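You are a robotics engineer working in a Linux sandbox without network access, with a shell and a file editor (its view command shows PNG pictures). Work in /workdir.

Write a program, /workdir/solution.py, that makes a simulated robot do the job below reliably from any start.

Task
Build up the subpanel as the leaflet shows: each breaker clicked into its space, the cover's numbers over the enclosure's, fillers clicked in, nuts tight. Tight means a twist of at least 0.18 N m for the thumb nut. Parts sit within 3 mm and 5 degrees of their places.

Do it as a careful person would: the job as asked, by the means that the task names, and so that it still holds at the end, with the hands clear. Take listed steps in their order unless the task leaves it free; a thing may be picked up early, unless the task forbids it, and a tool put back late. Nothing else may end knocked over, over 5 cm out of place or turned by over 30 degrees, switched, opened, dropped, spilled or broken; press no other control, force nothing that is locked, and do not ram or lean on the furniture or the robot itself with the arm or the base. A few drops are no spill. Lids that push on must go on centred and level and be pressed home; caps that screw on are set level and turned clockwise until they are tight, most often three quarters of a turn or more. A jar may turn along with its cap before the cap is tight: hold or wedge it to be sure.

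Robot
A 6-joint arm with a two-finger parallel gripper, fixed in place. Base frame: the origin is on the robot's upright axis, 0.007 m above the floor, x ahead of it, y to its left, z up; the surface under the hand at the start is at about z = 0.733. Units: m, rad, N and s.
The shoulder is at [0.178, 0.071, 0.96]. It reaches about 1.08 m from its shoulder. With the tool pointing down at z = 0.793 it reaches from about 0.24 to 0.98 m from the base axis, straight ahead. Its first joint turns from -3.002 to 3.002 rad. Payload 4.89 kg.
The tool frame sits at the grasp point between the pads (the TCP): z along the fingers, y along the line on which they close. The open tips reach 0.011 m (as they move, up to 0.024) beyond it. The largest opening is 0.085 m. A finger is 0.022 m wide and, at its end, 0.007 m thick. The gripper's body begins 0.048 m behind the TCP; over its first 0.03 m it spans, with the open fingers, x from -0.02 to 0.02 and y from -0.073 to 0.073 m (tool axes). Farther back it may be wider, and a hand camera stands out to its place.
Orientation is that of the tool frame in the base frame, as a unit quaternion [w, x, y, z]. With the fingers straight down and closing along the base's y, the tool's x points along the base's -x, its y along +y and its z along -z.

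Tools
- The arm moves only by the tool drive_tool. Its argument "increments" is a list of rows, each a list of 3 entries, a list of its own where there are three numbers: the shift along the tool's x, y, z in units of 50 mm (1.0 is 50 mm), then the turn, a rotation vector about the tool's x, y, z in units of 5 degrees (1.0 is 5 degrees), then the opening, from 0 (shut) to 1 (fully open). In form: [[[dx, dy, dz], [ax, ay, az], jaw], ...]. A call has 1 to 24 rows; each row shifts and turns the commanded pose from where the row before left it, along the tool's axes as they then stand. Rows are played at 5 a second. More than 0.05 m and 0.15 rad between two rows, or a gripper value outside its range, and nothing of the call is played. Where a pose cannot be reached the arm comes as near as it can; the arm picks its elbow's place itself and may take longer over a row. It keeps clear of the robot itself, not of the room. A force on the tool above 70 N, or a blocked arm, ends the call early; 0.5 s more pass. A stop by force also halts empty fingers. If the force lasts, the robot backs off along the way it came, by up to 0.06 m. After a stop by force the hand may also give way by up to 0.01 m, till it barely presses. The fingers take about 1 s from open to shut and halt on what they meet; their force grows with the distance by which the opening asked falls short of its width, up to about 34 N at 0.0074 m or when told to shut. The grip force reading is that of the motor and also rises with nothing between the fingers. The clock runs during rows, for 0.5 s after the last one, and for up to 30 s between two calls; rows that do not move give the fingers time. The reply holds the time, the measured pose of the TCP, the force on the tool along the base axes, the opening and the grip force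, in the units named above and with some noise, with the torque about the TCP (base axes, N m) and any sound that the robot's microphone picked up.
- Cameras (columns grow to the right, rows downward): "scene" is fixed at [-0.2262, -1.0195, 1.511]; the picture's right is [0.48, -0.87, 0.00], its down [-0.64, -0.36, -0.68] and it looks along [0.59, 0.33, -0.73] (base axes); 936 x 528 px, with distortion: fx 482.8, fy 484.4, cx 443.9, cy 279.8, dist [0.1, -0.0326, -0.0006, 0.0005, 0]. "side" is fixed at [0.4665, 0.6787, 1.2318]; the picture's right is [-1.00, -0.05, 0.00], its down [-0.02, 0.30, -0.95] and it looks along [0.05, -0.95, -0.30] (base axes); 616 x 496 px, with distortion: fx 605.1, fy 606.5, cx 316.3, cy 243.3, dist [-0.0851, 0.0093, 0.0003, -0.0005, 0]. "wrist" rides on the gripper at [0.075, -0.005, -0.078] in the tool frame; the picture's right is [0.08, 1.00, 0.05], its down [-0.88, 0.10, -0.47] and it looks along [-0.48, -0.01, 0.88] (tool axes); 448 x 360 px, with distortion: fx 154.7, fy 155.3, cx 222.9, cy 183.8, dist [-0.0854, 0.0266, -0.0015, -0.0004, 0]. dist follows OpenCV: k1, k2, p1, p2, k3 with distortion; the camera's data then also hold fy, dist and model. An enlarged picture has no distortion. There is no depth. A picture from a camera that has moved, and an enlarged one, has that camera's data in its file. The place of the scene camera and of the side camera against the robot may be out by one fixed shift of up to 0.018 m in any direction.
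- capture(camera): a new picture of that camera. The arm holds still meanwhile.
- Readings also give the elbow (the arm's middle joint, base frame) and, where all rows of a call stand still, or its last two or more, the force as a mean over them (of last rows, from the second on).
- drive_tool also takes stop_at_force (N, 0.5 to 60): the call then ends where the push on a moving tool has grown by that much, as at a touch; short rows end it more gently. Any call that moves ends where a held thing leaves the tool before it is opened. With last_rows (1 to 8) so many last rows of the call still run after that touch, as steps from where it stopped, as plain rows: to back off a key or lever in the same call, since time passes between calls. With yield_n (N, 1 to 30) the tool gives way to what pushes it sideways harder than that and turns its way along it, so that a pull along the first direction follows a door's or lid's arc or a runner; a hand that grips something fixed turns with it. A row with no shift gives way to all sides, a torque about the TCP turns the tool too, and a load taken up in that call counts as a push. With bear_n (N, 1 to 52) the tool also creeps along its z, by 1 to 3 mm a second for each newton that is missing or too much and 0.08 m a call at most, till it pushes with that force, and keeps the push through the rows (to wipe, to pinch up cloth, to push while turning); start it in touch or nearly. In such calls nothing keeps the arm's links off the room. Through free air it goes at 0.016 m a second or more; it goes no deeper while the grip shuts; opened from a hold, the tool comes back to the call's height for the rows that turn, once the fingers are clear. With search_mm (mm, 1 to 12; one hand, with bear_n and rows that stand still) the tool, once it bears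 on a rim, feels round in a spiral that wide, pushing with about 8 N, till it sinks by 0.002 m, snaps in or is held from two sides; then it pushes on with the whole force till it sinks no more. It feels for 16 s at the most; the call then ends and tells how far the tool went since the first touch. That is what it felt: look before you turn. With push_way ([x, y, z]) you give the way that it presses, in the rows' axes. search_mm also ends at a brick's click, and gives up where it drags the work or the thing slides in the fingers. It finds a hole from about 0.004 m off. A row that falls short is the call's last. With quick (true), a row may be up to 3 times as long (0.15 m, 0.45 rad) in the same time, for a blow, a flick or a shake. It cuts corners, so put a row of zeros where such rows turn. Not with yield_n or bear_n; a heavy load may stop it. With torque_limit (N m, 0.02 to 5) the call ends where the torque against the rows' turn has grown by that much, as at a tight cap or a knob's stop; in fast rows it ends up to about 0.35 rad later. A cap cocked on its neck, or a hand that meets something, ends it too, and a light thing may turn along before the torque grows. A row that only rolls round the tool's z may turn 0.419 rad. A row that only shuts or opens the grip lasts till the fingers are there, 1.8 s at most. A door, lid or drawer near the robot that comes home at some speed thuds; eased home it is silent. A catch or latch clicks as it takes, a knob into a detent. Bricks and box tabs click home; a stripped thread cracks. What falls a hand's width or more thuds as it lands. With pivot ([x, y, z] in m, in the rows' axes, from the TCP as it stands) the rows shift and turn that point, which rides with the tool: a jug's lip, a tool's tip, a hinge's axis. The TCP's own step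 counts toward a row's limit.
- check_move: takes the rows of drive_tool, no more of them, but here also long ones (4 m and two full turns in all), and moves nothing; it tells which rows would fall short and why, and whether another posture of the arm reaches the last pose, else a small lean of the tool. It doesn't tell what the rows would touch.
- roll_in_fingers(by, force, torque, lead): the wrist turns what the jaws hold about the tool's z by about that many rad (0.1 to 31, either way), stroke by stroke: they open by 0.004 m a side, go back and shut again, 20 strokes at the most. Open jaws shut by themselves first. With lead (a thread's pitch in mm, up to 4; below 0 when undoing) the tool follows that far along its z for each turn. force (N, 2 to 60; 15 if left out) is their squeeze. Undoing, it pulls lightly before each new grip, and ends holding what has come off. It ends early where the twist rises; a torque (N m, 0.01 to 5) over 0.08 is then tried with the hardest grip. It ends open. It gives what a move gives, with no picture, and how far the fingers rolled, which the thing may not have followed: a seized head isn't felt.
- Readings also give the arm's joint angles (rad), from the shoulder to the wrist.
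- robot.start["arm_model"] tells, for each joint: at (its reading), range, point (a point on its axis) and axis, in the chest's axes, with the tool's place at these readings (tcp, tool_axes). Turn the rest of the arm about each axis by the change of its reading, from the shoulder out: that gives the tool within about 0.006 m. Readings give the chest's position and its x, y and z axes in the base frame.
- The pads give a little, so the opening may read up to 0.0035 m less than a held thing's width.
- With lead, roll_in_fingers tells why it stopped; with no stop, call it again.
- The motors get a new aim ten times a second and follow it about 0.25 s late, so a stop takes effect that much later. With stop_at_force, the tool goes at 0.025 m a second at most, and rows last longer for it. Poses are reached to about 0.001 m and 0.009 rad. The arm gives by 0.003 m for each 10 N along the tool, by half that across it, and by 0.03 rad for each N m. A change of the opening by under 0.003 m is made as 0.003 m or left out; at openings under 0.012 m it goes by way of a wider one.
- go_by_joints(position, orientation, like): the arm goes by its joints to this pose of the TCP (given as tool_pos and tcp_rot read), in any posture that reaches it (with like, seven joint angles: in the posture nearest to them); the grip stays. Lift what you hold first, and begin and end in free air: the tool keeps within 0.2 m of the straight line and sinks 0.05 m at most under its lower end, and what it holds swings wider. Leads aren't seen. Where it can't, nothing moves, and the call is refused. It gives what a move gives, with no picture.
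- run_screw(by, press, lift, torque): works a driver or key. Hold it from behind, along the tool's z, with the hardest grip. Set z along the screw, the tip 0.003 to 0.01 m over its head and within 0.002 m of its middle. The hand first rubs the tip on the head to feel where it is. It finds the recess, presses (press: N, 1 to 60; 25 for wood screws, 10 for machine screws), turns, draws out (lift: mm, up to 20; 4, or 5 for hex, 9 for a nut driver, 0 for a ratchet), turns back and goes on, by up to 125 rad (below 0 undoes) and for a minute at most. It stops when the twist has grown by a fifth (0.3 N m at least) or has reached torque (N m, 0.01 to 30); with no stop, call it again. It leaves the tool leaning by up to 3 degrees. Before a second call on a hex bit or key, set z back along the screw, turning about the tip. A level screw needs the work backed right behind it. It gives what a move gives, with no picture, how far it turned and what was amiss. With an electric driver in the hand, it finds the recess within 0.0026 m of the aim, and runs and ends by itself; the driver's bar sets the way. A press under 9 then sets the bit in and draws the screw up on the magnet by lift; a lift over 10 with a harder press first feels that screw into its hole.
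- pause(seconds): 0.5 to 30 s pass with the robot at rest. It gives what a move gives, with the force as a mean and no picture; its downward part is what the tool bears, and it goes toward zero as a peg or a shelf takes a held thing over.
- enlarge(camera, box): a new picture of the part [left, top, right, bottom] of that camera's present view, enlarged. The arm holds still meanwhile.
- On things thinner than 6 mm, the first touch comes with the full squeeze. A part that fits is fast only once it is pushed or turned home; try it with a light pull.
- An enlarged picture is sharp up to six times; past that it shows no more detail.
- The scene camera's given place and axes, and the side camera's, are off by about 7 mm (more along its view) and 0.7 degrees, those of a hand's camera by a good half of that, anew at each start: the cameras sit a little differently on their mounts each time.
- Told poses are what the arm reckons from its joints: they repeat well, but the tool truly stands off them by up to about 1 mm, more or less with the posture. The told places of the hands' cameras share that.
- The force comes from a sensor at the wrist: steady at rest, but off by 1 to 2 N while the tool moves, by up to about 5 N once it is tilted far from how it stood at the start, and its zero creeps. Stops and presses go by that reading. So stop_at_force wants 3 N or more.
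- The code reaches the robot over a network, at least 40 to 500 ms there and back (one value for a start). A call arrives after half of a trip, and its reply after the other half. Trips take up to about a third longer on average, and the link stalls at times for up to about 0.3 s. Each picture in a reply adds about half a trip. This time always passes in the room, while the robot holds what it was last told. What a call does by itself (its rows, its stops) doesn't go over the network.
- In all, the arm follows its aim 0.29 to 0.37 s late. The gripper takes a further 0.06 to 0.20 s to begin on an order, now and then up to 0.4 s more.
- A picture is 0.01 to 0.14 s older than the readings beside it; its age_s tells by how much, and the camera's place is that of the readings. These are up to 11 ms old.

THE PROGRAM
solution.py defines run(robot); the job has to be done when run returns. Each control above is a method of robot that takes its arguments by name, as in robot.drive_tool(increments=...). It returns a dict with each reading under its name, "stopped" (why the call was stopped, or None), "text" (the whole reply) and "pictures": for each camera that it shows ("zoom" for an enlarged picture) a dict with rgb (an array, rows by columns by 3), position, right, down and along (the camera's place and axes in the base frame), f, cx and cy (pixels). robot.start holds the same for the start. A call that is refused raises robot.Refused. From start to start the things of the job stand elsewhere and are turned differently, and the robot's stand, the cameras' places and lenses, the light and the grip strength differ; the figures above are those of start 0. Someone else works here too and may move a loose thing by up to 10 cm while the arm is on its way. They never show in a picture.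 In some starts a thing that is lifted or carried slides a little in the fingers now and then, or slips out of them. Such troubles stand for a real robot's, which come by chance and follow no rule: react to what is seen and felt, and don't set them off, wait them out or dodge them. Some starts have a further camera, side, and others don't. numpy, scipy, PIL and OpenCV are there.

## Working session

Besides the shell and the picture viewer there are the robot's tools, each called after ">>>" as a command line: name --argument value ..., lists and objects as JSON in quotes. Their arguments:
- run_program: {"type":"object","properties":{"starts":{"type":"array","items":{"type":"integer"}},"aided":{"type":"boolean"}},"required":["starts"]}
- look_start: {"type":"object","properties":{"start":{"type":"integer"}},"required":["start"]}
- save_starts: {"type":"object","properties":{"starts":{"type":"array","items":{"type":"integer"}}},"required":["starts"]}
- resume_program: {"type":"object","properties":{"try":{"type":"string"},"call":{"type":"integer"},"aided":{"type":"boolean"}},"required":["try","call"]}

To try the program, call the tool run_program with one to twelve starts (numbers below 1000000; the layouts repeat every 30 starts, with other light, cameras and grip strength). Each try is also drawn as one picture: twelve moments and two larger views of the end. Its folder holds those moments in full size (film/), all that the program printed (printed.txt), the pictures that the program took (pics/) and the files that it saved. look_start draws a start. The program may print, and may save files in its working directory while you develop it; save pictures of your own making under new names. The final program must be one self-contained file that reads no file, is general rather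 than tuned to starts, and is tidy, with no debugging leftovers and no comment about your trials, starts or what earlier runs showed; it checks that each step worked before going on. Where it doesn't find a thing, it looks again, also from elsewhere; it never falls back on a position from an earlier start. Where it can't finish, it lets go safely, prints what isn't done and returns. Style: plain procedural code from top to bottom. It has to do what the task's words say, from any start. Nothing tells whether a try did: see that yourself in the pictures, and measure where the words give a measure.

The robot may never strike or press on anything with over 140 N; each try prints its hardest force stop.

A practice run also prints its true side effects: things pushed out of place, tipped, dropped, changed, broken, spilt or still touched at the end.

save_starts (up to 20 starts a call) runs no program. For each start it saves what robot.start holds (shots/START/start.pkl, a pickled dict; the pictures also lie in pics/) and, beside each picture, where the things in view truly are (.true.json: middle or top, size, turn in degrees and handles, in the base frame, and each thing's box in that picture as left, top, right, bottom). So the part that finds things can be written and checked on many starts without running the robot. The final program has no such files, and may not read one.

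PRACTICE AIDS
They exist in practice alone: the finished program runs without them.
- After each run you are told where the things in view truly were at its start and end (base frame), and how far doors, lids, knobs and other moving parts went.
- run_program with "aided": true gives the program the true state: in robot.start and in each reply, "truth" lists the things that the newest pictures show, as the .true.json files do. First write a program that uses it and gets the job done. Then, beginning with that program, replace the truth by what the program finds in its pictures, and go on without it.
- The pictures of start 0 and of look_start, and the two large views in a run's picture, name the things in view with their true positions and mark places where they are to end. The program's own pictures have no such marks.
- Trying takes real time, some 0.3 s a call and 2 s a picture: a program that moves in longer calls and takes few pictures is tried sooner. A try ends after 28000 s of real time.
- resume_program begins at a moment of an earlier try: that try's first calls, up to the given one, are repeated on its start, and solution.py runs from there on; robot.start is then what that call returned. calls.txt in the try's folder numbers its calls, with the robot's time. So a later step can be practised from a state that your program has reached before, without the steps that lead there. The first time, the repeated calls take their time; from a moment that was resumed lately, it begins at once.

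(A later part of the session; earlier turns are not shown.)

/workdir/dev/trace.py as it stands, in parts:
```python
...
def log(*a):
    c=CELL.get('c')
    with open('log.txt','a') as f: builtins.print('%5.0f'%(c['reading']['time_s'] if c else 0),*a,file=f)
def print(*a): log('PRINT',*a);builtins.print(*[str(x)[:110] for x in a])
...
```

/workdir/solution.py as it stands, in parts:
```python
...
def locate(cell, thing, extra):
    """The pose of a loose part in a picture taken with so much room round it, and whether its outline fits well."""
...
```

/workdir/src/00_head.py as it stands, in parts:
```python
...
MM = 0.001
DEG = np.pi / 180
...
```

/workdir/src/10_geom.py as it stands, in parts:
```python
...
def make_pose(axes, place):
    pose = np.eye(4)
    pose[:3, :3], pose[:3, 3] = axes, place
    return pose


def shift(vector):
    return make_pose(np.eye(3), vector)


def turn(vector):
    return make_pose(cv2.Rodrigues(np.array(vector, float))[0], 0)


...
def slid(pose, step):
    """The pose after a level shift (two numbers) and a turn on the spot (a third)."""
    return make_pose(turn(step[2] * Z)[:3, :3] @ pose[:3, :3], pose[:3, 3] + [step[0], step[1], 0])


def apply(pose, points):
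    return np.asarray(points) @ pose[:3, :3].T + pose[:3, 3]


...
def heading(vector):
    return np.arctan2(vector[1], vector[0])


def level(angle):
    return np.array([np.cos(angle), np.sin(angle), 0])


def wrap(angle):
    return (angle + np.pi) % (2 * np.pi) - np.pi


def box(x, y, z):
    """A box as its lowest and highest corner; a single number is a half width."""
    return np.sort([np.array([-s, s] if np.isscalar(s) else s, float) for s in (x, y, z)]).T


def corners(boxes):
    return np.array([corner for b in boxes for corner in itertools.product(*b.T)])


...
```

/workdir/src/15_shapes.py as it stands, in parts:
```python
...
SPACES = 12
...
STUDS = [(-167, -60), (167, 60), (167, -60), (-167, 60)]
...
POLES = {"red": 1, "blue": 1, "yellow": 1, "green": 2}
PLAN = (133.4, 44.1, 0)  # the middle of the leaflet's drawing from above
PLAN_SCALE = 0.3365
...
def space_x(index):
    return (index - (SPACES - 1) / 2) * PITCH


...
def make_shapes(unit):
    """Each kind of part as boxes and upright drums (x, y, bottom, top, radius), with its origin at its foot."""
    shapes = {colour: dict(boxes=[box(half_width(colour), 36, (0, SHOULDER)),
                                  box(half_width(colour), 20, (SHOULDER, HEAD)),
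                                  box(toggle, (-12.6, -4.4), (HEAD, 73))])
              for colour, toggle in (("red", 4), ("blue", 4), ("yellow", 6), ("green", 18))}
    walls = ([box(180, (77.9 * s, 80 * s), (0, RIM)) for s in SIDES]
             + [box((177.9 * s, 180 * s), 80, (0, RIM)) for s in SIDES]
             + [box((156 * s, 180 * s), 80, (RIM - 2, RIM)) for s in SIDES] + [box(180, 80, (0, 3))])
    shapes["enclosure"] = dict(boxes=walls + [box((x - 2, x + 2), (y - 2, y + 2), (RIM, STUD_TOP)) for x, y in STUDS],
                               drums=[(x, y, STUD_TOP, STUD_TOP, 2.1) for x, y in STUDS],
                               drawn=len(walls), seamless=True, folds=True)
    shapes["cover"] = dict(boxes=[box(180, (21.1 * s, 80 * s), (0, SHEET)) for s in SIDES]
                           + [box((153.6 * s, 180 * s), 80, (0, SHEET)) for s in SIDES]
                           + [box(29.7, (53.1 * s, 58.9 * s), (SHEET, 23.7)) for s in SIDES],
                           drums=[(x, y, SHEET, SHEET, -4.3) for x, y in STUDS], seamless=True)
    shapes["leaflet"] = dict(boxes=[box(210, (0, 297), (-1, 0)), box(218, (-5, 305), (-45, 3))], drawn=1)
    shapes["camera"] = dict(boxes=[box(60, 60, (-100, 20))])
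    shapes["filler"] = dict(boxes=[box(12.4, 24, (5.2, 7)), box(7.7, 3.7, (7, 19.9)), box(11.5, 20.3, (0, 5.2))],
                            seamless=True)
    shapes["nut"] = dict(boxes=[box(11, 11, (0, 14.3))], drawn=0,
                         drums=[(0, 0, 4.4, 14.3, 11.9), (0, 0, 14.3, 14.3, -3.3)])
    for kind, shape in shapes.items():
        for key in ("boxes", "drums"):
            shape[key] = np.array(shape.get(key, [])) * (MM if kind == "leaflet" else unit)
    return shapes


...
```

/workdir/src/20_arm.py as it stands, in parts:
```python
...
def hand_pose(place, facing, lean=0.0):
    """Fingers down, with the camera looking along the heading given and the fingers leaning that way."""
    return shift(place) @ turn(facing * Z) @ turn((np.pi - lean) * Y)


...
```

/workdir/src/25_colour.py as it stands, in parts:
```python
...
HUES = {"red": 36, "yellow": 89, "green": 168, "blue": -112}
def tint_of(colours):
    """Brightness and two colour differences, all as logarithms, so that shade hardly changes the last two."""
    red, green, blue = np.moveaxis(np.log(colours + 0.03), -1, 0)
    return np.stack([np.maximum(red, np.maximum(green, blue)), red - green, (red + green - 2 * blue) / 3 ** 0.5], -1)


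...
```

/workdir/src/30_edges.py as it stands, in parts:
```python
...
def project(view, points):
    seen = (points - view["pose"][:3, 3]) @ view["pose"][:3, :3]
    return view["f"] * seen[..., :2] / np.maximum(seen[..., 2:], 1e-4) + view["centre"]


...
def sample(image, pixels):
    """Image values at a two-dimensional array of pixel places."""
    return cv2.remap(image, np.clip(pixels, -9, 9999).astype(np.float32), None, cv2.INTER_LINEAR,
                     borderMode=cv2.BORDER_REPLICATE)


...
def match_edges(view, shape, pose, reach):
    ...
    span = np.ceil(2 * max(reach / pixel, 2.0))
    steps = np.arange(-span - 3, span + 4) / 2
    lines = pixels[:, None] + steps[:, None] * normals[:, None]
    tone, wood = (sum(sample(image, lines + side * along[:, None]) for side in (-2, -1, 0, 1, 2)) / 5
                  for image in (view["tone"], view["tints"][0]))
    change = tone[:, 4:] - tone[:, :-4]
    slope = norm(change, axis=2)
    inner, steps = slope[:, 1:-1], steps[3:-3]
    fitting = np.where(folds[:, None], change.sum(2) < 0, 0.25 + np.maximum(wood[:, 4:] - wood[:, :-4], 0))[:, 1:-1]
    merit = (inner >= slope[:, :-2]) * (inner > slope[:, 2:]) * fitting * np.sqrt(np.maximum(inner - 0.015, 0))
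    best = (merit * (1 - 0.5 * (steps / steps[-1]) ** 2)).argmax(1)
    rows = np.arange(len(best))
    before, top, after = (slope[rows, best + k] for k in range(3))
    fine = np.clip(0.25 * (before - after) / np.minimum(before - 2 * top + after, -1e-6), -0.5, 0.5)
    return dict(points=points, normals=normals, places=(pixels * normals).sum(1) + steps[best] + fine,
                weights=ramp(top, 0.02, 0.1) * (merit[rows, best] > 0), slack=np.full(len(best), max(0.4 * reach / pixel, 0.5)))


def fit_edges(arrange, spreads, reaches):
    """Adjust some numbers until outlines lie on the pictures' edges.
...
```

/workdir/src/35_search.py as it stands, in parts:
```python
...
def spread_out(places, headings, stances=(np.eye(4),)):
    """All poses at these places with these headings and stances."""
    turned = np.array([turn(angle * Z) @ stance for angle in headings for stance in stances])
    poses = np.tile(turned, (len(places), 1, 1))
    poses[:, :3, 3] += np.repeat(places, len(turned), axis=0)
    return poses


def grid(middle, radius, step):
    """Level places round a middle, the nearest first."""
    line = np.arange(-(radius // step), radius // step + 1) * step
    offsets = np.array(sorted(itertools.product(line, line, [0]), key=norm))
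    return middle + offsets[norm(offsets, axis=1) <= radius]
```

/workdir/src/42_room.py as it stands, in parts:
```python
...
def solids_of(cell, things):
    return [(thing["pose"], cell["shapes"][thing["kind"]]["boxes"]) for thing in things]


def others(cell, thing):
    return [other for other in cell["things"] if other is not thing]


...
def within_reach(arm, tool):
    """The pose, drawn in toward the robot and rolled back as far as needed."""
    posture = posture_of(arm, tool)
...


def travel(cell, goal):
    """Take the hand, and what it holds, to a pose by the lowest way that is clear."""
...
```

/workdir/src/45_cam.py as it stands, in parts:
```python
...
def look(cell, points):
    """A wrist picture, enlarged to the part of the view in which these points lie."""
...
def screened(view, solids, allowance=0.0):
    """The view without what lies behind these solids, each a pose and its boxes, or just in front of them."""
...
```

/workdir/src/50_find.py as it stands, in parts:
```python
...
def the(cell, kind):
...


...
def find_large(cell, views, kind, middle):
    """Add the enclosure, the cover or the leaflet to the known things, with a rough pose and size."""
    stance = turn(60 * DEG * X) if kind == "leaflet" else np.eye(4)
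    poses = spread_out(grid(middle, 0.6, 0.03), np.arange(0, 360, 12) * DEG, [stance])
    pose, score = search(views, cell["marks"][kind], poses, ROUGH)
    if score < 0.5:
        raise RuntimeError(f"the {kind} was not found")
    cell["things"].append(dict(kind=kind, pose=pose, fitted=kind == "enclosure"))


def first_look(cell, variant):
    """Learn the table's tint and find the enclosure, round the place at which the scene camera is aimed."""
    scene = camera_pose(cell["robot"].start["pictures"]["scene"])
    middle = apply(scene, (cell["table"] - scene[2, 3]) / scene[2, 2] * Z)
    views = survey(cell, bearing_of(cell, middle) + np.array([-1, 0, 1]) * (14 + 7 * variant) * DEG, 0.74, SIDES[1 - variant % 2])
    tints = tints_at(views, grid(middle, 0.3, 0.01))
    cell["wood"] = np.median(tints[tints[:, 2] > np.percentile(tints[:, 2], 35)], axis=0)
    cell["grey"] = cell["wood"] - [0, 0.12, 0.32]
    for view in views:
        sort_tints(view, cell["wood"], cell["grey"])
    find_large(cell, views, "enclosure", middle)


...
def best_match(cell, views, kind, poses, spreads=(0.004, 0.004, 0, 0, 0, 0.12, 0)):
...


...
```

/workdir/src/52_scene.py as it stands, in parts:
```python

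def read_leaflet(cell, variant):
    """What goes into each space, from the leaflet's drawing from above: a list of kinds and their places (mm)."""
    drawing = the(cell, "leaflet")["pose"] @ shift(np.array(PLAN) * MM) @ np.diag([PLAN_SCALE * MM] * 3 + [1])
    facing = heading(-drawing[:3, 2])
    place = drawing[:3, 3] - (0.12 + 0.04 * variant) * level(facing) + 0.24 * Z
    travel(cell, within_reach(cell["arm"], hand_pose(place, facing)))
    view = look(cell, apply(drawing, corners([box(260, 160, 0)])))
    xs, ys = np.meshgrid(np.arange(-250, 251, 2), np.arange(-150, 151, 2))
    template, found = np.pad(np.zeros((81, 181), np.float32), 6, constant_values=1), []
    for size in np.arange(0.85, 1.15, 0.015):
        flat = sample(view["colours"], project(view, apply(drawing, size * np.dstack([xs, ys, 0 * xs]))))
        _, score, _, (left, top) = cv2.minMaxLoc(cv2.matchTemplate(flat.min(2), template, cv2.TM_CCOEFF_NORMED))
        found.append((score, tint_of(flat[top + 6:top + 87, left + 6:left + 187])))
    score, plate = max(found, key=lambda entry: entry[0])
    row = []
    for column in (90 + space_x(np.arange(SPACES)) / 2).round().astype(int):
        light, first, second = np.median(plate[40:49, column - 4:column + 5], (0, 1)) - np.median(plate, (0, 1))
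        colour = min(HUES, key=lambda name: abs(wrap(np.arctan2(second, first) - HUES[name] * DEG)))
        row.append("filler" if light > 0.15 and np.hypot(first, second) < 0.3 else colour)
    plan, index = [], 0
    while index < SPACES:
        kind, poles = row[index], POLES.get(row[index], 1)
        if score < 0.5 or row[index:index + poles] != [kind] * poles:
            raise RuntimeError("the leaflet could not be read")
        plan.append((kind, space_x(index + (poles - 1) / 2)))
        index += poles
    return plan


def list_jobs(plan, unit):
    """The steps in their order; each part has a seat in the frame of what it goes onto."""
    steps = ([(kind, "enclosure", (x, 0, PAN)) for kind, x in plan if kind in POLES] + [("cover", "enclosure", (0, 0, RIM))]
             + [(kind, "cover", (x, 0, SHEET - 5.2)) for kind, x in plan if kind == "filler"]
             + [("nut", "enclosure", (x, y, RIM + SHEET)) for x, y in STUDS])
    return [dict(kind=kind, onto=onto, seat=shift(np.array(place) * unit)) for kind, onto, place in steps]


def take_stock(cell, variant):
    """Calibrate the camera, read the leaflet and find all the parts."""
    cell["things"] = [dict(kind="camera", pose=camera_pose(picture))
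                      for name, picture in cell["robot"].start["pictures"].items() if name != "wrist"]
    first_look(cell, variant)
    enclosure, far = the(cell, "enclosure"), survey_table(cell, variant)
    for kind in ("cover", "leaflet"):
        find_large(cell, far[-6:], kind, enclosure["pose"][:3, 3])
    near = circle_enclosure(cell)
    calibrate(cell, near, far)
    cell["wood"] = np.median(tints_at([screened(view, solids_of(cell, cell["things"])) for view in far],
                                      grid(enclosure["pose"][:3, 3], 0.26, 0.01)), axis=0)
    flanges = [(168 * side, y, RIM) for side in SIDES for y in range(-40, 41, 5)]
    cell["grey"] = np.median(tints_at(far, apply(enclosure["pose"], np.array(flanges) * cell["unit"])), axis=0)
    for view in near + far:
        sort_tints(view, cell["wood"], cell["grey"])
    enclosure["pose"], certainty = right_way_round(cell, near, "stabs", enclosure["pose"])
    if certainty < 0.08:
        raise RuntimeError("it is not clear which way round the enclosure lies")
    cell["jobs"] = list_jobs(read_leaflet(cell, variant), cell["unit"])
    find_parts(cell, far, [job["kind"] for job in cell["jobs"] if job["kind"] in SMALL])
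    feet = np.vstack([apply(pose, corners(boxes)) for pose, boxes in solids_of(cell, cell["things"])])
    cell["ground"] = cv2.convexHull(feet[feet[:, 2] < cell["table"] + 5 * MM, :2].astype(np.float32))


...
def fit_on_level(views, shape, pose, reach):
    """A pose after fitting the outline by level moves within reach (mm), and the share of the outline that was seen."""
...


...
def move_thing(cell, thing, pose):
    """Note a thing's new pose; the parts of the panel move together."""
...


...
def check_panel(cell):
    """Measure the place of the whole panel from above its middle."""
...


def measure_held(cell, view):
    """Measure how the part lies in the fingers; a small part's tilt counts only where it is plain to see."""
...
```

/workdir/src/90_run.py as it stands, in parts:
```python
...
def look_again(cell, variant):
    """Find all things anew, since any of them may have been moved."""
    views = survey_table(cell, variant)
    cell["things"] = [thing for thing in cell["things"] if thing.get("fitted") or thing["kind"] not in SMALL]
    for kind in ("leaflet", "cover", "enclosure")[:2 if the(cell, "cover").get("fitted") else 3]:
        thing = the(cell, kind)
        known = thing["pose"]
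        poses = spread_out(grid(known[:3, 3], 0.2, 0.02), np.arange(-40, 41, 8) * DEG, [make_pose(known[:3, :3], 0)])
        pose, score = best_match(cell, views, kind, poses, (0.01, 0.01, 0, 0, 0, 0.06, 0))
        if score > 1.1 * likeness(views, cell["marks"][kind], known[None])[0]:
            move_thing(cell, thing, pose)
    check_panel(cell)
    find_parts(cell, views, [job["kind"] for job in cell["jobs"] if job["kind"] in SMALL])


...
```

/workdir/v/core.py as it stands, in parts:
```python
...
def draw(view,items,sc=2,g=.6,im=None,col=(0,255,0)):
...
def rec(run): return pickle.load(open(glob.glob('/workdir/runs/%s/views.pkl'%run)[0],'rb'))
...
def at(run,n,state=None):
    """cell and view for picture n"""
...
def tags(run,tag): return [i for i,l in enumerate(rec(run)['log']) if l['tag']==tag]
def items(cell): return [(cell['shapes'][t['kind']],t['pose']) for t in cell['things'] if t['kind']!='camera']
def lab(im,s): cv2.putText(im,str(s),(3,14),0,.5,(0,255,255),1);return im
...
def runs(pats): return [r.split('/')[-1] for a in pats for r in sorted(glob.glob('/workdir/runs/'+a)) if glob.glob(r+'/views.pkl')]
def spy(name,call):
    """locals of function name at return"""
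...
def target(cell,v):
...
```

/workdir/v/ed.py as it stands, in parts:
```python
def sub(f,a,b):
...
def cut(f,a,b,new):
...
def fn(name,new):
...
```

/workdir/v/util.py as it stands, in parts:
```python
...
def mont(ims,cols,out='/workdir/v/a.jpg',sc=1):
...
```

```bash
cd /workdir/v && export OMP_NUM_THREADS=1 && python3 - <<'E'
from ed import *
sub('15_shapes.py','box(210, (0, 297), (-1, 0))','box(208.5, (0, 294), (-1, 0))')
sub('50_find.py','''def first_look(''','''def relocate(cell, views, kind):
    """Measure the enclosure, the cover or the leaflet anew, wherever near its last place it is now."""
    thing = the(cell, kind)
    known = thing["pose"]
    views = [screened(view, solids_of(cell, others(cell, thing))) for view in views]
    poses = spread_out(grid(known[:3, 3], 0.2, 0.02), np.arange(-40, 41, 8) * DEG, [make_pose(known[:3, :3], 0)])
    rough = best_match(cell, views, kind, poses, (0.01, 0.01, 0, 0, 0, 0.06, 0))[0]
    fits = [fit_on_level(views, cell["shapes"][kind], start, reach) for start, reach in ((known, 4), (rough, 12), (rough, 30))]
    move_thing(cell, thing, max(fits, key=lambda fit: fit[1])[0])


def first_look(''')
sub('52_scene.py','''    cell["jobs"] = list_jobs(''','''    leaflet = the(cell, "leaflet")
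    foot = shift([*leaflet["pose"][:2, 3], cell["table"] + 3.5 * MM])
    leaflet["pose"] = foot @ turn(heading(leaflet["pose"][:3, 0]) * Z) @ turn(EASEL * X)
    relocate(cell, far, "leaflet")
    cell["jobs"] = list_jobs(''')
sub('50_find.py','turn(60 * DEG * X) if kind == "leaflet" else np.eye(4)','turn(EASEL * X * (kind == "leaflet"))')
sub('15_shapes.py','PLAN = (','EASEL = 60 * DEG        # the leaflet\'s slope\nPLAN = (')
cut('90_run.py','        thing = the(cell, kind)\n','    check_panel(cell)','        relocate(cell, views, kind)\n')
E
cat > lf5.py <<'E'
from core import *
import core
core.travel=lambda *a:None
ims=[]
for run in runs(sys.argv[1:]):
  for n in tags(run,'read_leaflet'):
    cell,v=at(run,n);far=[at(run,k,n)[1] for k in range(n-19,n-8)];core.look=lambda *a:v
    leaflet = the(cell, "leaflet")
    leaflet["pose"] = shift([*leaflet["pose"][:2, 3], cell["table"] + 3.5 * MM]) @ turn(heading(leaflet["pose"][:3, 0]) * Z) @ turn(EASEL * X)
    relocate(cell,far,'leaflet');l=spy('read_leaflet',lambda:read_leaflet(cell,0))
    k=np.argmax([f[0] for f in l['found']])
    flat=sample(v["colours"], project(v, apply(l['drawing'], np.dstack([l['xs'],l['ys'],0*l['xs']]))))
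    im=np.ascontiguousarray((flat[...,::-1]**.7*255).astype(np.uint8));h,w=np.array(im.shape[:2])//2;cv2.rectangle(im,(w-90,h-40),(w+90,h+40),(0,255,0))
    ims.append(lab(im,'%.2f %d '%(l['score'],k)+''.join(k[0] for k in l['row'])))
mont(ims,5)
E
python3 lf5.py '017*' '016*' 015_start0
```

```text
(no output)
```

View /workdir/v/a.jpg

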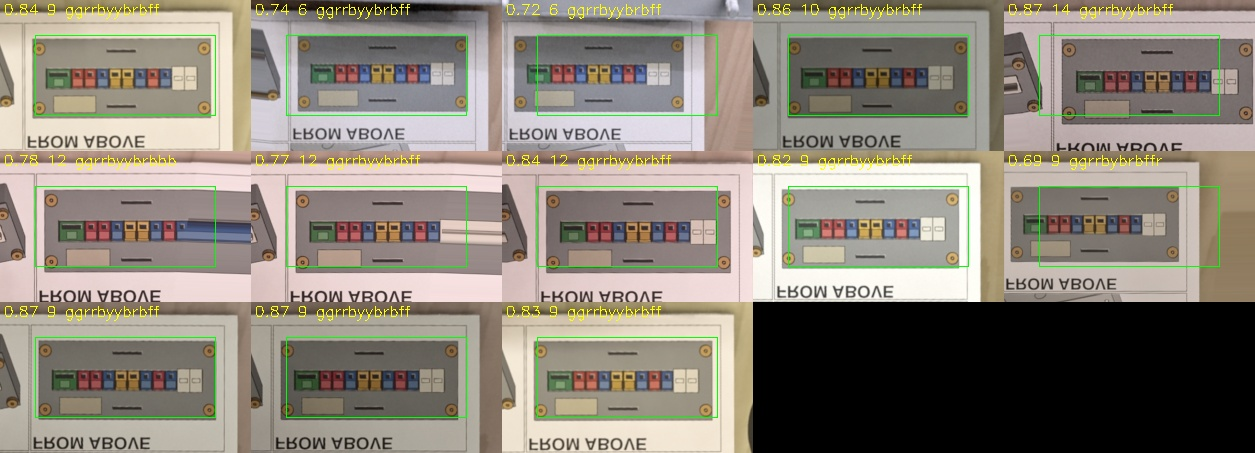

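```bash
cd /workdir/v && export OMP_NUM_THREADS=1 && python3 - <<'E'
from ed import *
fn('relocate','''
def relocate(cell, views, kind, sizes=(1,)):
    """Measure the enclosure, the cover or the leaflet anew, wherever near its last place it is now."""
    thing, shape = the(cell, kind), cell["shapes"][kind]
    views, known = [screened(view, solids_of(cell, others(cell, thing))) for view in views], thing["pose"]
    fits = [fit_on_level(views, shape, known, 4)]
    for size in sizes:
        poses = spread_out(grid(known[:3, 3], 0.2, 0.02), np.arange(-40, 41, 8) * DEG, [make_pose(size * known[:3, :3], 0)])
        rough = best_match(cell, views, kind, poses, (0.01, 0.01, 0, 0, 0, 0.06, 0))[0]
        fits += [fit_on_level(views, shape, rough, reach) for reach in (12, 30)]
    move_thing(cell, thing, max(fits, key=lambda fit: fit[1])[0])
''')
sub('52_scene.py','relocate(cell, far, "leaflet")','relocate(cell, far, "leaflet", np.arange(0.9, 1.11, 0.015))')
fn('read_leaflet','''
def read_leaflet(cell, variant):
    """What goes into each space, from the leaflet's drawing from above: a list of kinds and their places (mm)."""
    drawing = the(cell, "leaflet")["pose"] @ shift(np.array(PLAN) * MM) @ np.diag([PLAN_SCALE * MM] * 3 + [1])
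    facing = heading(-drawing[:3, 2])
    place = drawing[:3, 3] - (0.12 + 0.04 * (variant % 3)) * level(facing) + 0.24 * Z
    travel(cell, within_reach(cell["arm"], hand_pose(place, facing)))
    view = look(cell, apply(drawing, corners([box(290, 160, 0)])))
    xs, ys = np.meshgrid(np.arange(-290, 291, 2), np.arange(-150, 151, 2))
    template, found = np.pad(np.zeros((81, 181), np.float32), 6, constant_values=1), []
    for size in np.arange(0.85, 1.15, 0.015):
        flat = sample(view["colours"], project(view, apply(drawing, size * np.dstack([xs, ys, 0 * xs]))))
        _, score, _, (left, top) = cv2.minMaxLoc(cv2.matchTemplate(flat.min(2), template, cv2.TM_CCOEFF_NORMED))
        found.append((score, tint_of(flat[top + 6:top + 87, left + 6:left + 187])))
    score, plate = max(found, key=lambda entry: entry[0])

    def drawn_at(x, y):
        column, line = round(90 + x / 2), round(40 + y / 2)
        light, first, second = np.median(plate[line - 4:line + 5, column - 4:column + 5], (0, 1)) - np.median(plate, (0, 1))
        if np.hypot(first, second) < 0.27:
            return "filler" if light > 0.15 else None
        return min(HUES, key=lambda name: abs(wrap(np.arctan2(second, first) - HUES[name] * DEG)))

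    row = [drawn_at(space_x(index), 8) for index in range(SPACES)]
    aligned = score > 0.5 and all(drawn_at(x, y) in ("red", "yellow") for x, y in STUDS)
    plan, index = [], 0
    while index < SPACES:
        kind, poles = row[index], POLES.get(row[index], 1)
        if not (aligned and kind) or row[index:index + poles] != [kind] * poles:
            raise RuntimeError("the leaflet could not be read")
        plan.append((kind, space_x(index + (poles - 1) / 2)))
        index += poles
    return plan
''')
s=open('lf5.py').read()
s=s.replace("relocate(cell,far,'leaflet')","relocate(cell,far,'leaflet',np.arange(.9,1.11,.015))").replace("''.join(k[0] for k in l['row'])","''.join(str(k)[0] for k in l['row'])+' %d'%l['aligned']").replace("    k=np.argmax","    print(run,'%.3f'%norm(leaflet['pose'][:3,0]),np.array([norm((np.median(l['plate'][round(40+y/2)-4:round(40+y/2)+5,round(90+x/2)-4:round(90+x/2)+5],(0,1))-np.median(l['plate'],(0,1)))[1:]) for x,y in STUDS+[(space_x(i),8) for i in (0,1,2,4,5,10,11)]]))\n    k=np.argmax")
open('lf5.py','w').write(s)
E
time python3 lf5.py '017*' '016*' 015_start0
```

```text
017_start0 0.990 [0.79 0.77 0.76 0.81 0.52 0.52 0.83 0.54 1.05 0.06 0.05]
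017_start1 0.945 [0.93 0.89 0.87 0.92 0.6  0.61 0.92 0.68 1.23 0.04 0.04]
017_start1 0.945 [0.96 0.87 0.87 0.95 0.62 0.62 0.93 0.69 1.23 0.04 0.04]
017_start2 1.005 [0.9  0.9  0.89 0.92 0.62 0.62 0.91 0.62 1.24 0.07 0.08]
017_start5 1.035 [0.58 0.59 0.58 0.58 0.48 0.47 0.7  0.47 0.77 0.05 0.05]
017_start6 1.020 [0.74 0.   0.   0.76 0.59 0.57 0.83 0.56 0.96 0.55 0.55]
017_start6 1.020 [0.75 0.01 0.01 0.76 0.58 0.59 0.8  0.56 0.99 0.07 0.07]
017_start6 1.020 [0.78 0.75 0.75 0.78 0.6  0.6  0.84 0.57 1.   0.08 0.08]
017_start7 0.990 [0.8  0.81 0.78 0.8  0.55 0.55 0.84 0.57 1.07 0.06 0.07]
016_start3 0.930 [0.67 0.67 0.65 0.66 0.47 0.47 0.71 0.48 0.86 0.07 0.07]
016_start4 0.990 [0.8  0.8  0.78 0.79 0.59 0.61 0.87 0.61 1.09 0.09 0.08]
016_start4 0.945 [0.81 0.82 0.81 0.81 0.65 0.65 0.89 0.61 1.09 0.09 0.1 ]
015_start0 1.000 [0.78 0.79 0.77 0.79 0.52 0.51 0.82 0.54 1.04 0.05 0.06]
real	2m43.323s
user	2m42.430s
sys	0m0.645s
```

View /workdir/v/a.jpg

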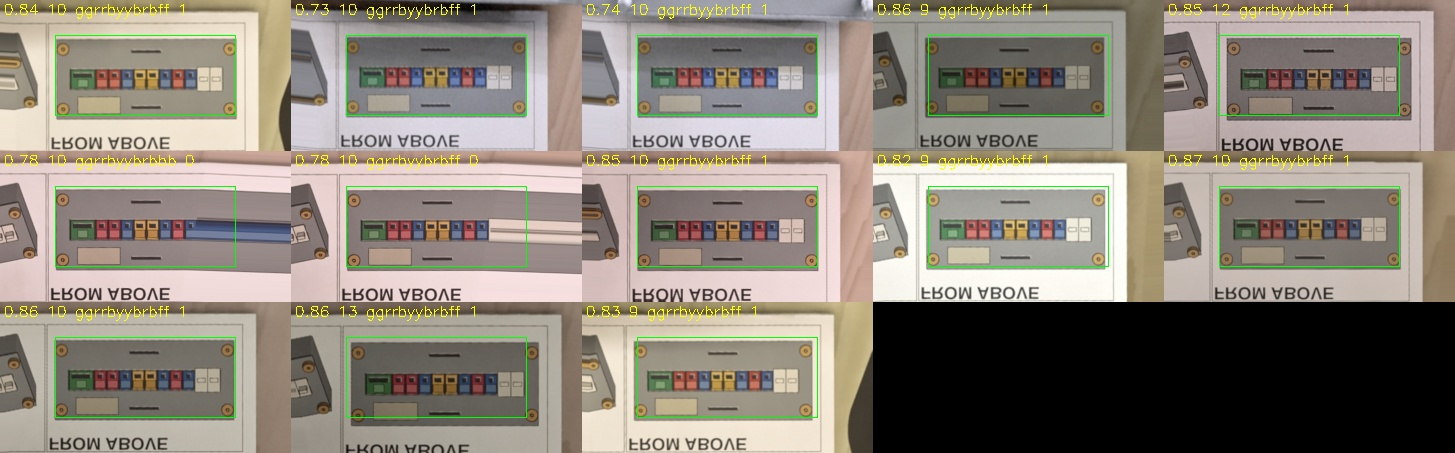

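```bash
cd /workdir
cat > v/why.sh <<'E'
#!/bin/bash
# why.sh run before after
grep -v "find_parts\|look_again\|do_job\|press_home\|heard snap" /workdir/runs/$1/log.txt | grep -B${2:-3} -A${3:-2} "PRINT Trouble with the ${4:-[a-z]}" | sed 's/stopped in row/R/g; s/; the commanded.*//; s/up\[0. 0. 1.\]//; s/PRINT Trouble with the/!!/; s/measure_//' | tr -s ' ' | cut -c1-125
E
chmod +x v/why.sh; v/why.sh 017_start0 3 4 '[rb]'; echo; v/why.sh 017_start5 3 4 '[rf]'; echo;  v/why.sh 017_start1 3 3 f; echo; v/why.sh 017_start6 4 4 b
```

```text
 276 locate v36 c152 red 0.018 sh 0.91 sc 0.69 [0.3 0.6 0. ] [ 0. 0. -0.3]
 286 close_on v36 c158 red [ 827.7 -389.2 733.2] h-120.3 w41 z[ 0. 0. -1.] gap 41.6
 288 call 160 heard None stopped R 4: the held thing left the tool
 289 !! red: the hand did not arrive (R 4: the held thing left the tool
 327 panel v48 c189 enclosure sh 0.85 [ 489.8 -728.8 733.2] h-134.6 
 345 locate v49 c191 red 0.018 sh 0.95 sc 0.72 [-0.3 1.3 0. ] [0. 0. 5.8]
 356 close_on v49 c197 red [ 587.6 -537.4 733.2] h59.3 w41 z[ 0. 0. -1.] gap 41.6
 362 held v50 c200 sh 0.74 [-0.8 0.2 1. ] [ 0. 0. -0.2] tilted 0.77 [-0.6 -0.8 0.1]
--
 385 panel v52 c215 enclosure sh 0.91 [ 489.6 -728.8 733.2] h-134.5 
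 388 locate v53 c217 blue 0.018 sh 0.80 sc 0.88 [ 0. -0.3 -0.2] [-0.3 0. -0. ]
 399 close_on v53 c222 blue [ 395.2 -536.7 745.7] h-188.8 up[1. 0. 0.] w75 z[-1. 0. -0.] gap 0.0
 399 !! blue: the fingers missed it
 440 panel v65 c251 enclosure sh 0.90 [ 489.7 -729.1 733.2] h-134.5 
 458 locate v66 c253 blue 0.018 sh 0.80 sc 0.78 [ 0. -2.1 0.1] [ -0. -3.9 -180. ]
 464 locate v67 c255 blue 0.018 sh 0.74 sc 0.84 [0. 0.4 2.9] [0.8 0. 0. ]
 477 close_on v67 c262 blue [ 340.9 -569.2 745.7] h-159.2 up[1. 0. 0.] w75 z[-0.7 0. -0.7] gap 74.9
--
 758 locate v84 c408 blue 0.018 sh 0.93 sc 0.80 [ 0.1 -0.2 0. ] [0. 0. 0.5]
 767 close_on v84 c412 blue [ 483.3 -436.5 733.2] h-269.5 w41 z[ 0. 0. -1.] gap 41.6
 768 call 414 heard thud stopped R 10: the held thing left the tool
 771 !! blue: the hand did not arrive (R 10: the held thing left the tool
 812 panel v96 c443 enclosure sh 0.86 [ 489.1 -730.4 733.2] h-134.6 
 826 locate v97 c445 blue 0.018 sh 0.94 sc 0.80 [0.1 0.3 0. ] [0. 0. 1.1]
 834 close_on v97 c450 blue [ 486.9 -529.2 733.2] h-234.9 w41 z[ 0. 0. -1.] gap 41.6
 840 held v98 c453 sh 0.62 [ 0.8 -0.3 1.7] [0. 0. 0.3] tilted 0.65 [0.6 0.4 0.5]
--
 874 locate v101 c473 red 0.018 sh 0.93 sc 0.74 [ 1.2 -0.1 0. ] [ 0. 0. 178.2]
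 883 close_on v101 c478 red [ 831.3 -388.7 733.2] h-115.3 w41 z[ 0. 0. -1.] gap 41.6
 884 call 480 heard thud stopped R 12: the held thing left the tool
 888 !! red: the hand did not arrive (R 12: the held thing left the tool
 931 panel v113 c510 enclosure sh 0.80 [ 489.5 -729.8 733.2] h-134.6 
 943 locate v114 c512 red 0.018 sh 0.76 sc 0.73 [ 0. -2.4 -1.1] [-0.7 0. 0. ]
 949 locate v115 c514 red 0.018 sh 0.83 sc 0.85 [ 0. -0.5 3.1] [0. 0. 0.]
 962 close_on v115 c521 red [ 669.4 -603.5 745.7] h-124.2 up[1. 0. 0.] w75 z[-0.7 0. -0.7] gap 74.9
--
 1061 locate v122 c574 blue 0.018 sh 0.91 sc 0.79 [0.2 0.1 0. ] [ 0. 0. -1.1]
 1070 close_on v122 c579 blue [ 735. -308.6 733.2] h-121.1 w41 z[ 0. 0. -1.] gap 41.6
 1071 call 581 heard None stopped R 5: the held thing left the tool
 1073 !! blue: the hand did not arrive (R 5: the held thing left the tool
 1114 panel v134 c610 enclosure sh 0.85 [ 489.2 -730.4 733.2] h-134.6 
 1125 locate v135 c612 blue 0.018 sh 0.98 sc 0.79 [0.3 1.8 0. ] [ 0. 0. -4.8]
 1134 close_on v135 c617 blue [ 704.6 -278. 733.2] h-114.4 w41 z[ 0. 0. -1.] gap 41.6
 1140 held v136 c620 sh 0.66 [0.6 0.2 2. ] [0. 0. 0.] tilted 0.64 [0.2 1.6 0.3]

 863 locate v73 c451 red 0.018 sh 0.98 sc 0.75 [1. 0.4 0. ] [0. 0. 0.]
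 872 close_on v73 c456 red [765. 374.9 743.2] h-240.0 w38 z[ 0. 0. -1.] gap 38.0
 873 call 458 heard None stopped R 4: the held thing left the tool
 875 !! red: the hand did not arrive (R 4: the held thing left the tool
 914 panel v85 c487 enclosure sh 0.90 [ 748.9 -122.5 743.2] h-86.1 
 924 locate v86 c489 red 0.018 sh 0.97 sc 0.77 [ 1. -2.6 0. ] [ 0. 0. -1.]
 933 close_on v86 c494 red [763.6 375.4 743.2] h-240.5 w38 z[ 0. 0. -1.] gap 38.0
 940 held v87 c497 sh 0.89 [0.2 0.3 5.2] [ 0. 0. -0.] tilted 0.77 [ 0.4 -1.1 0.1]
--
 1148 locate v102 c627 filler 0.018 sh 0.57 sc 0.87 [-1.6 0.1 0. ] [ 0. 0. -1.7]
 1148 locate v103 c628 filler 0.1 sh 1.00 sc 0.89 [ 0.1 -0. 0. ] [0. 0. 0.1]
 1148 locate v104 c629 filler 0.018 sh 0.57 sc 0.87 [-0.1 0.1 0. ] [ 0. 0. -0.1]
 1148 !! filler: it is not where it was seen before
 1192 panel v116 c658 cover sh 0.88 [ 749. -120.1 801.9] h-86.0 
 1202 locate v117 c660 filler 0.018 sh 0.59 sc 0.87 [-2.5 0.6 0. ] [ 0. 0. -3.6]
 1213 close_on v117 c665 filler [531.3 129.1 743.2] h-205.4 w7 z[ 0. 0. -1.] gap 7.5
 1218 held v118 c668 sh 0.68 [0.4 0.2 0.3] [0. 0. 0.] tilted 0.69 [0. 0.3 0.1]

 1074 locate v105 c566 filler 0.018 sh 0.53 sc 0.80 [ 4.5 -0.6 0. ] [0. 0. 0.3]
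 1074 locate v106 c567 filler 0.1 sh 0.96 sc 0.92 [-3.9 -0.3 0. ] [ 0. 0. 179.8]
 1074 locate v107 c568 filler 0.018 sh 0.48 sc 0.81 [-3.7 -0.3 0. ] [0. 0. 1.2]
 1074 !! filler: it is not where it was seen before
 1121 panel v119 c597 cover sh 0.83 [ 727.4 -267.3 805. ] h-12.7 
 1130 locate v120 c599 filler 0.018 sh 0.76 sc 0.94 [-1.2 0.6 0. ] [0. 0. 0.2]
 1141 close_on v120 c604 filler [ 497.8 -263.1 741.9] h-194.4 w8 z[ 0. 0. -1.] gap 8.0

 449 locate v85 c277 blue 0.018 sh 0.98 sc 0.79 [0.8 0.5 0. ] [ -0. -0. -179.7]
 460 close_on v85 c283 blue [318. 644.2 736. ] h-60.2 w42 z[ 0. 0. -1.] gap 41.5
 464 held v86 c286 sh 0.89 [-0.7 0.2 -0.4] [0. 0. 0.2] tilted 0.89 [-0.4 -0.9 0. ]
 464 panel v87 c287 enclosure sh 0.92 [555.1 389.5 736. ] h-38.6 
 471 !! blue: it met something above its seat
 481 touch_down v87 c293 6.3 [0.8 0.3 0.5]
 485 put_down v87 c296 [318. 644.2 736. ] h-60.2 
 525 panel v99 c323 enclosure sh 0.91 [554.8 389.5 736. ] h-38.5 
 540 locate v100 c325 blue 0.018 sh 0.99 sc 0.78 [1.3 1.7 0. ] [ 0. 0. -1.9]
```

```bash
cd /workdir/v && export OMP_NUM_THREADS=1
ls -l --time-style=full-iso ../runs/017_start*/calls.txt ../runs/017_start*/solution.py | cut -c24-90; python3 - <<'E'
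from core import *
import core
ims=[]
for run,n in (('017_start5',102),('017_start1',105),('017_start1',107),('017_start1',120),('017_start5',117)):
    cell,v=at(run,n);core.look=lambda *a:v;t=target(cell,v);p,c=locate(cell,t,.018)
    ims.append(draw(v,[(cell['shapes']['filler'],p)],1.3,1))
cell,v=at('017_start5',118,119);ims.append(draw(v,[(cell['shapes']['filler'],v['tool']@cell['held']['in hand'])]+items(cell)[-3:],1.3,1))
mont(ims,3,sc=.85)
E
```

```text
t 29340 1970-01-01 00:00:00.000000000 +0000 ../runs/017_start0/call
t 78349 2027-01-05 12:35:32.278334866 +0000 ../runs/017_start0/solu
t 26023 1970-01-01 00:00:00.000000000 +0000 ../runs/017_start1/call
t 78349 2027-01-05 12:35:32.284998736 +0000 ../runs/017_start1/solu
t 29732 1970-01-01 00:00:00.000000000 +0000 ../runs/017_start2/call
t 78349 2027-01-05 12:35:52.601968185 +0000 ../runs/017_start2/solu
t 30601 1970-01-01 00:00:00.000000000 +0000 ../runs/017_start5/call
t 78349 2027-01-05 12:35:32.391941949 +0000 ../runs/017_start5/solu
t 15179 1970-01-01 00:00:00.000000000 +0000 ../runs/017_start6/call
t 78349 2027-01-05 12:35:50.487012601 +0000 ../runs/017_start6/solu
t 24801 1970-01-01 00:00:00.000000000 +0000 ../runs/017_start7/call
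t 78349 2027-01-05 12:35:30.804094624 +0000 ../runs/017_start7/solu
```

View /workdir/v/a.jpg

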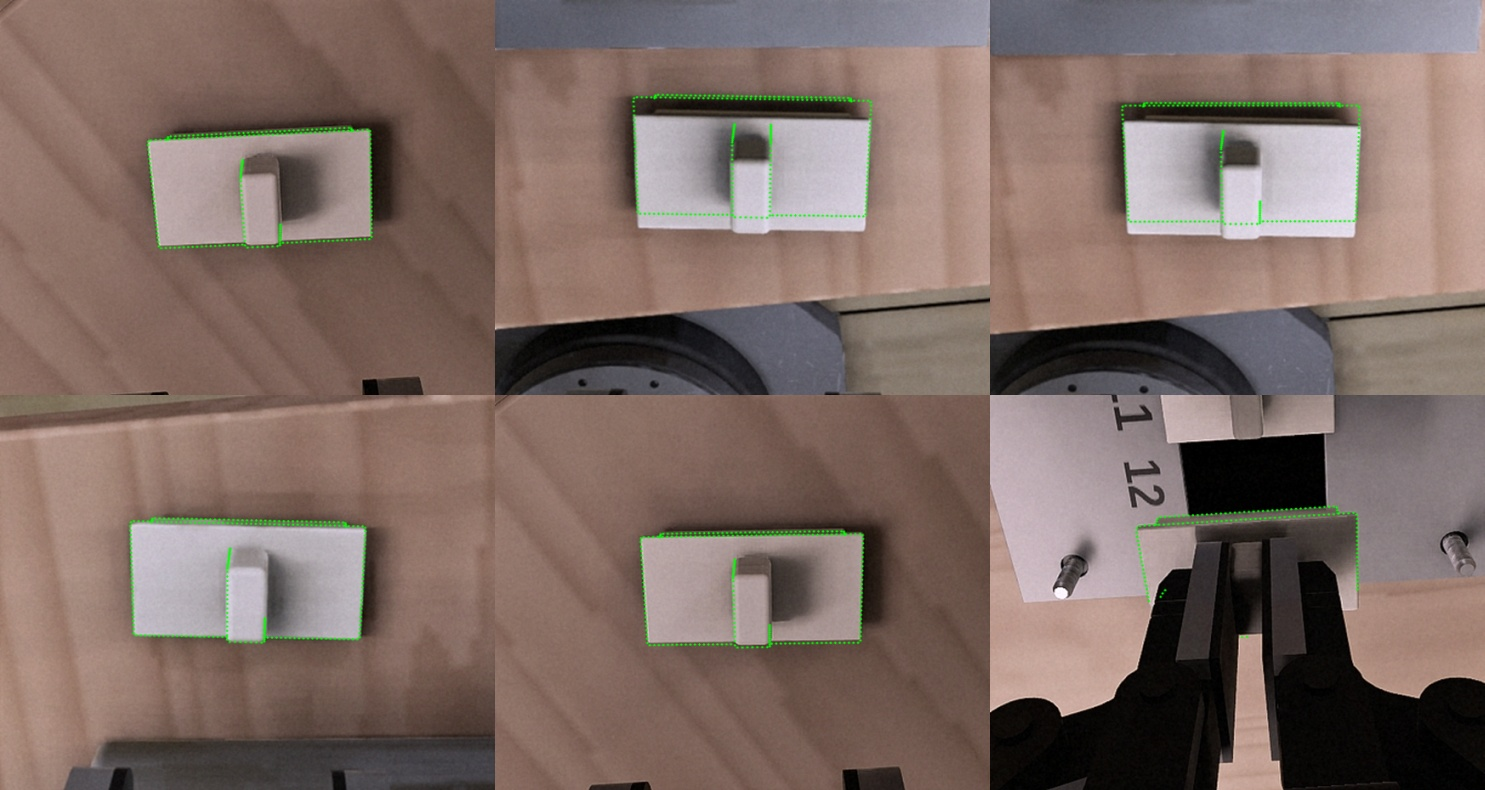

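```bash
cd /workdir/v && export OMP_NUM_THREADS=1 && python3 - <<'E'
from ed import *
sub('30_edges.py','''    fitting = np.where(folds[:, None], change.sum(2) < 0, 0.25 + np.maximum(wood[:, 4:] - wood[:, :-4], 0))[:, 1:-1]
''','''    darker, woodier = change.sum(2) < 0, np.maximum(wood[:, 4:] - wood[:, :-4], 0)
    fitting = np.where(folds[:, None], darker, 0.25 + (darker if shape.get("white") else woodier))[:, 1:-1]
''')
sub('15_shapes.py','''(0, 5.2))],
                            seamless=True)''','''(0, 5.2))],
                            drawn=2, seamless=True, folds=True, white=True)''')
E
cat > fd.py <<'E'
from core import *
import core
D=[]
for run in runs(['017*']):
    for n in tags(run,'locate'):
        if rec(run)['log'][n]['state']['jobs'][0]['kind']!='filler': continue
        cell,v=at(run,n);core.look=lambda *a:v;t=target(cell,v);l=spy('locate',lambda:locate(cell,t,.018))
        print('%.2f/%.2f'%(l['share'],l['score']),end=' ')
        if v['f']>600: D.append((v,l['pose'],cell['unit']))
def arr(n):
    return [(v,dict(boxes=np.array([box(12.4+n[0],24+n[1],(5.2+n[2],7)),box(7.7+n[3],3.7+n[4],(7,19.9+n[5]))])*u,drums=[],seamless=True,folds=True,white=True),slid(p,s)) for (v,p,u),s in zip(D,n[6:].reshape(-1,3))]
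n,s=fit_edges(arr,[.5]*6+[.001,.001,.01]*len(D),(1.5,1,.8,.6));print();print(n[:6],s)
mont([draw(v,[(sh,p)],1.3,1)[100:330,130:450] for v,sh,p in arr(n)[:8]],4)
E
python3 fd.py
```

```text
0.76/0.94 0.71/0.94 0.79/0.91 0.74/0.93 0.98/0.91 0.73/0.93 0.72/0.94 0.73/0.94 0.72/0.94 0.80/0.90 0.76/0.87 1.00/0.89 0.76/0.88 0.79/0.88 0.76/0.94 0.79/0.94 
[0. 0. 0. 0. 0. 0.] 0.7560079163132598
```

View /workdir/v/a.jpg

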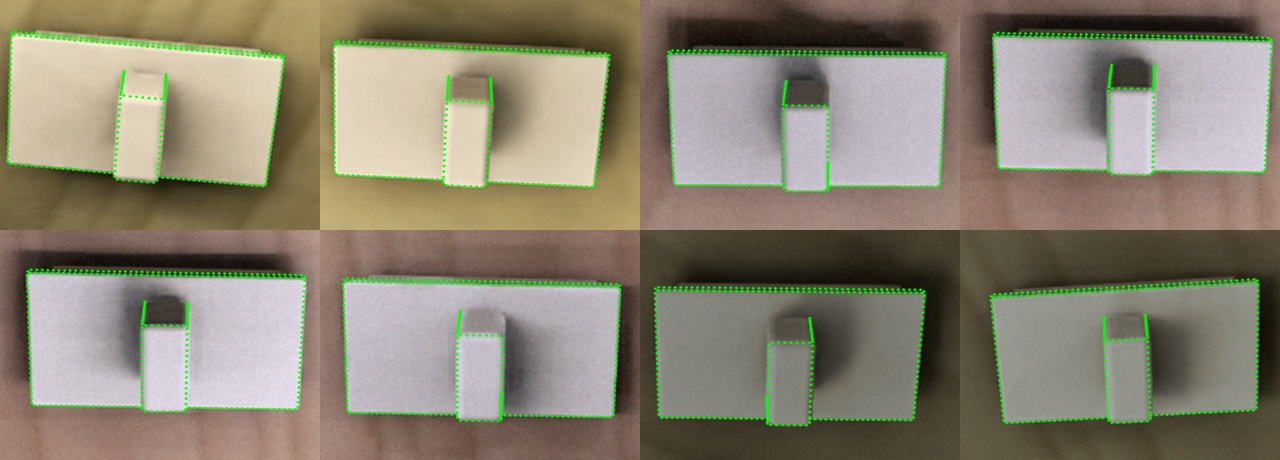

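```bash
cd /workdir/v && export OMP_NUM_THREADS=1 && cat > td.py <<'E'
import sys,glob
for a in sys.argv[1:]:
  for f in sorted(glob.glob('/workdir/runs/%s/log.txt'%a)):
    o=[];on=0
    for l in open(f):
        w=l.split()
        if len(w)<5: continue
        if w[1]=='close_on': k=w[4][0];on=0
        if w[1]=='measure_held': o.append(k);on=1
        if w[1]=='PRINT': on=0;o.append('!')
        if w[1]=='touch_down' and on: o[-1]+=','*(len(o[-1])>1)+'%.0f'%float(w[4])
        if w[1]=='press_home' and w[4]=='False': o[-1]+='X'
        if w[1]=='tighten' and w[4]!='?': o[-1]+='(%.0f %s)'%(float(w[5]),w[7][1:])
    print(f.split('/')[-2][9:],*o)
E
python3 td.py '017*'; cat > mh.py <<'E'
from core import *
ims=[]
for run in runs(sys.argv[2:]):
    T=tags(run,'bring_over_seat')
    for n in T:
        if n-1 in T or rec(run)['log'][n]['state']['held']['kind'] not in sys.argv[1]: continue
        cell,v=at(run,n);cell['held']=dict(cell['held']);l=spy('measure_held',lambda:measure_held(cell,v))
        print(run[9:],n,'%.2f %.2f'%(l['straight'][1],l['tilted'][1]),l['numbers'][:3]*1e3,l['tilted'][0][3:]/DEG)
        ims.append(draw(v,[(l['shape'],v['tool']@cell['held']['in hand'])],1,.8))
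mont(ims[:12],4,sc=.7)
E
python3 mh.py filler '017*'
```

```text
0 g1 r1 ! r1 ! b0 y1 y1 ! b6 ! r1 ! b5 c1 f8,9,4,5,2 f1 n5(78 .03) ! ! n14,15,14,14,14,14,14,15,15,15,14,14,14 ! n14,14,14,14,14,14,14,14,14,14,14,14,14 ! !
1 ! g1 r1 r1 b1 y1 y0 b0 r0 b-0 c2 f3 ! f2 n13,8(77 .01) ! ! n15,15,15,15,15,15,15,15,15,15,15,15,14 ! n14,14,14,14,14,14,15,15,14,14,14,14,14 ! !
2 g1 r-1 r1 b1 y-0 y1 b1 r1 b1 c1 f3 f2 n6(53 .41) n6(43 .95) n9(78 .11) ! ! ! ! !
5 g1 r1 r1 b0 y0 y1 b1 ! r2 b0 c1 f8,8,5,5,5,6,2 ! f2 n5(77 .08) ! ! n14,14,14,14,14,13,14,14,14,14,13,14,14 ! n14,13,14,13,14,14,14,14,14,13,13,14,14 ! !
6 ! ! g2 r1 r1 b ! b1 y2 y1 b2 r1 b2 ! ! ! ! !
7 g1 r0 r1 b1 y1 y1 b1 r1 b1 c1 f1 f2 n5(38 .82) n5(43 .77) ! n9(38 .74) ! n6(43 .78) !
0 143 0.55 0.56 [ 0.58 -0.35  0.89] [0.14 0.62 0.22]
0 147 0.53 0.53 [ 1.37 -0.4   0.32] [0.16 0.4  0.1 ]
1 102 0.55 0.58 [ 2.37 -0.16 -0.69] [0.03 1.81 0.01]
1 121 0.54 0.54 [ 1.26 -0.15 -0.93] [ 0.   -0.52  0.09]
2 79 0.51 0.52 [ 1.68 -0.42  0.11] [ 0.51  0.96 -0.02]
2 83 0.46 0.48 [ 1.06 -0.23  0.03] [0.09 0.08 0.12]
5 99 0.49 0.49 [1.12 0.62 0.04] [-0.16  0.03 -0.06]
5 118 0.51 0.49 [2.05 0.17 0.42] [0.03 0.3  0.06]
7 82 0.58 0.64 [ 2.   -0.11 -0.19] [0.01 2.81 0.09]
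7 86 0.55 0.60 [ 1.97  0.12 -0.24] [-0.14  2.63  0.11]
```

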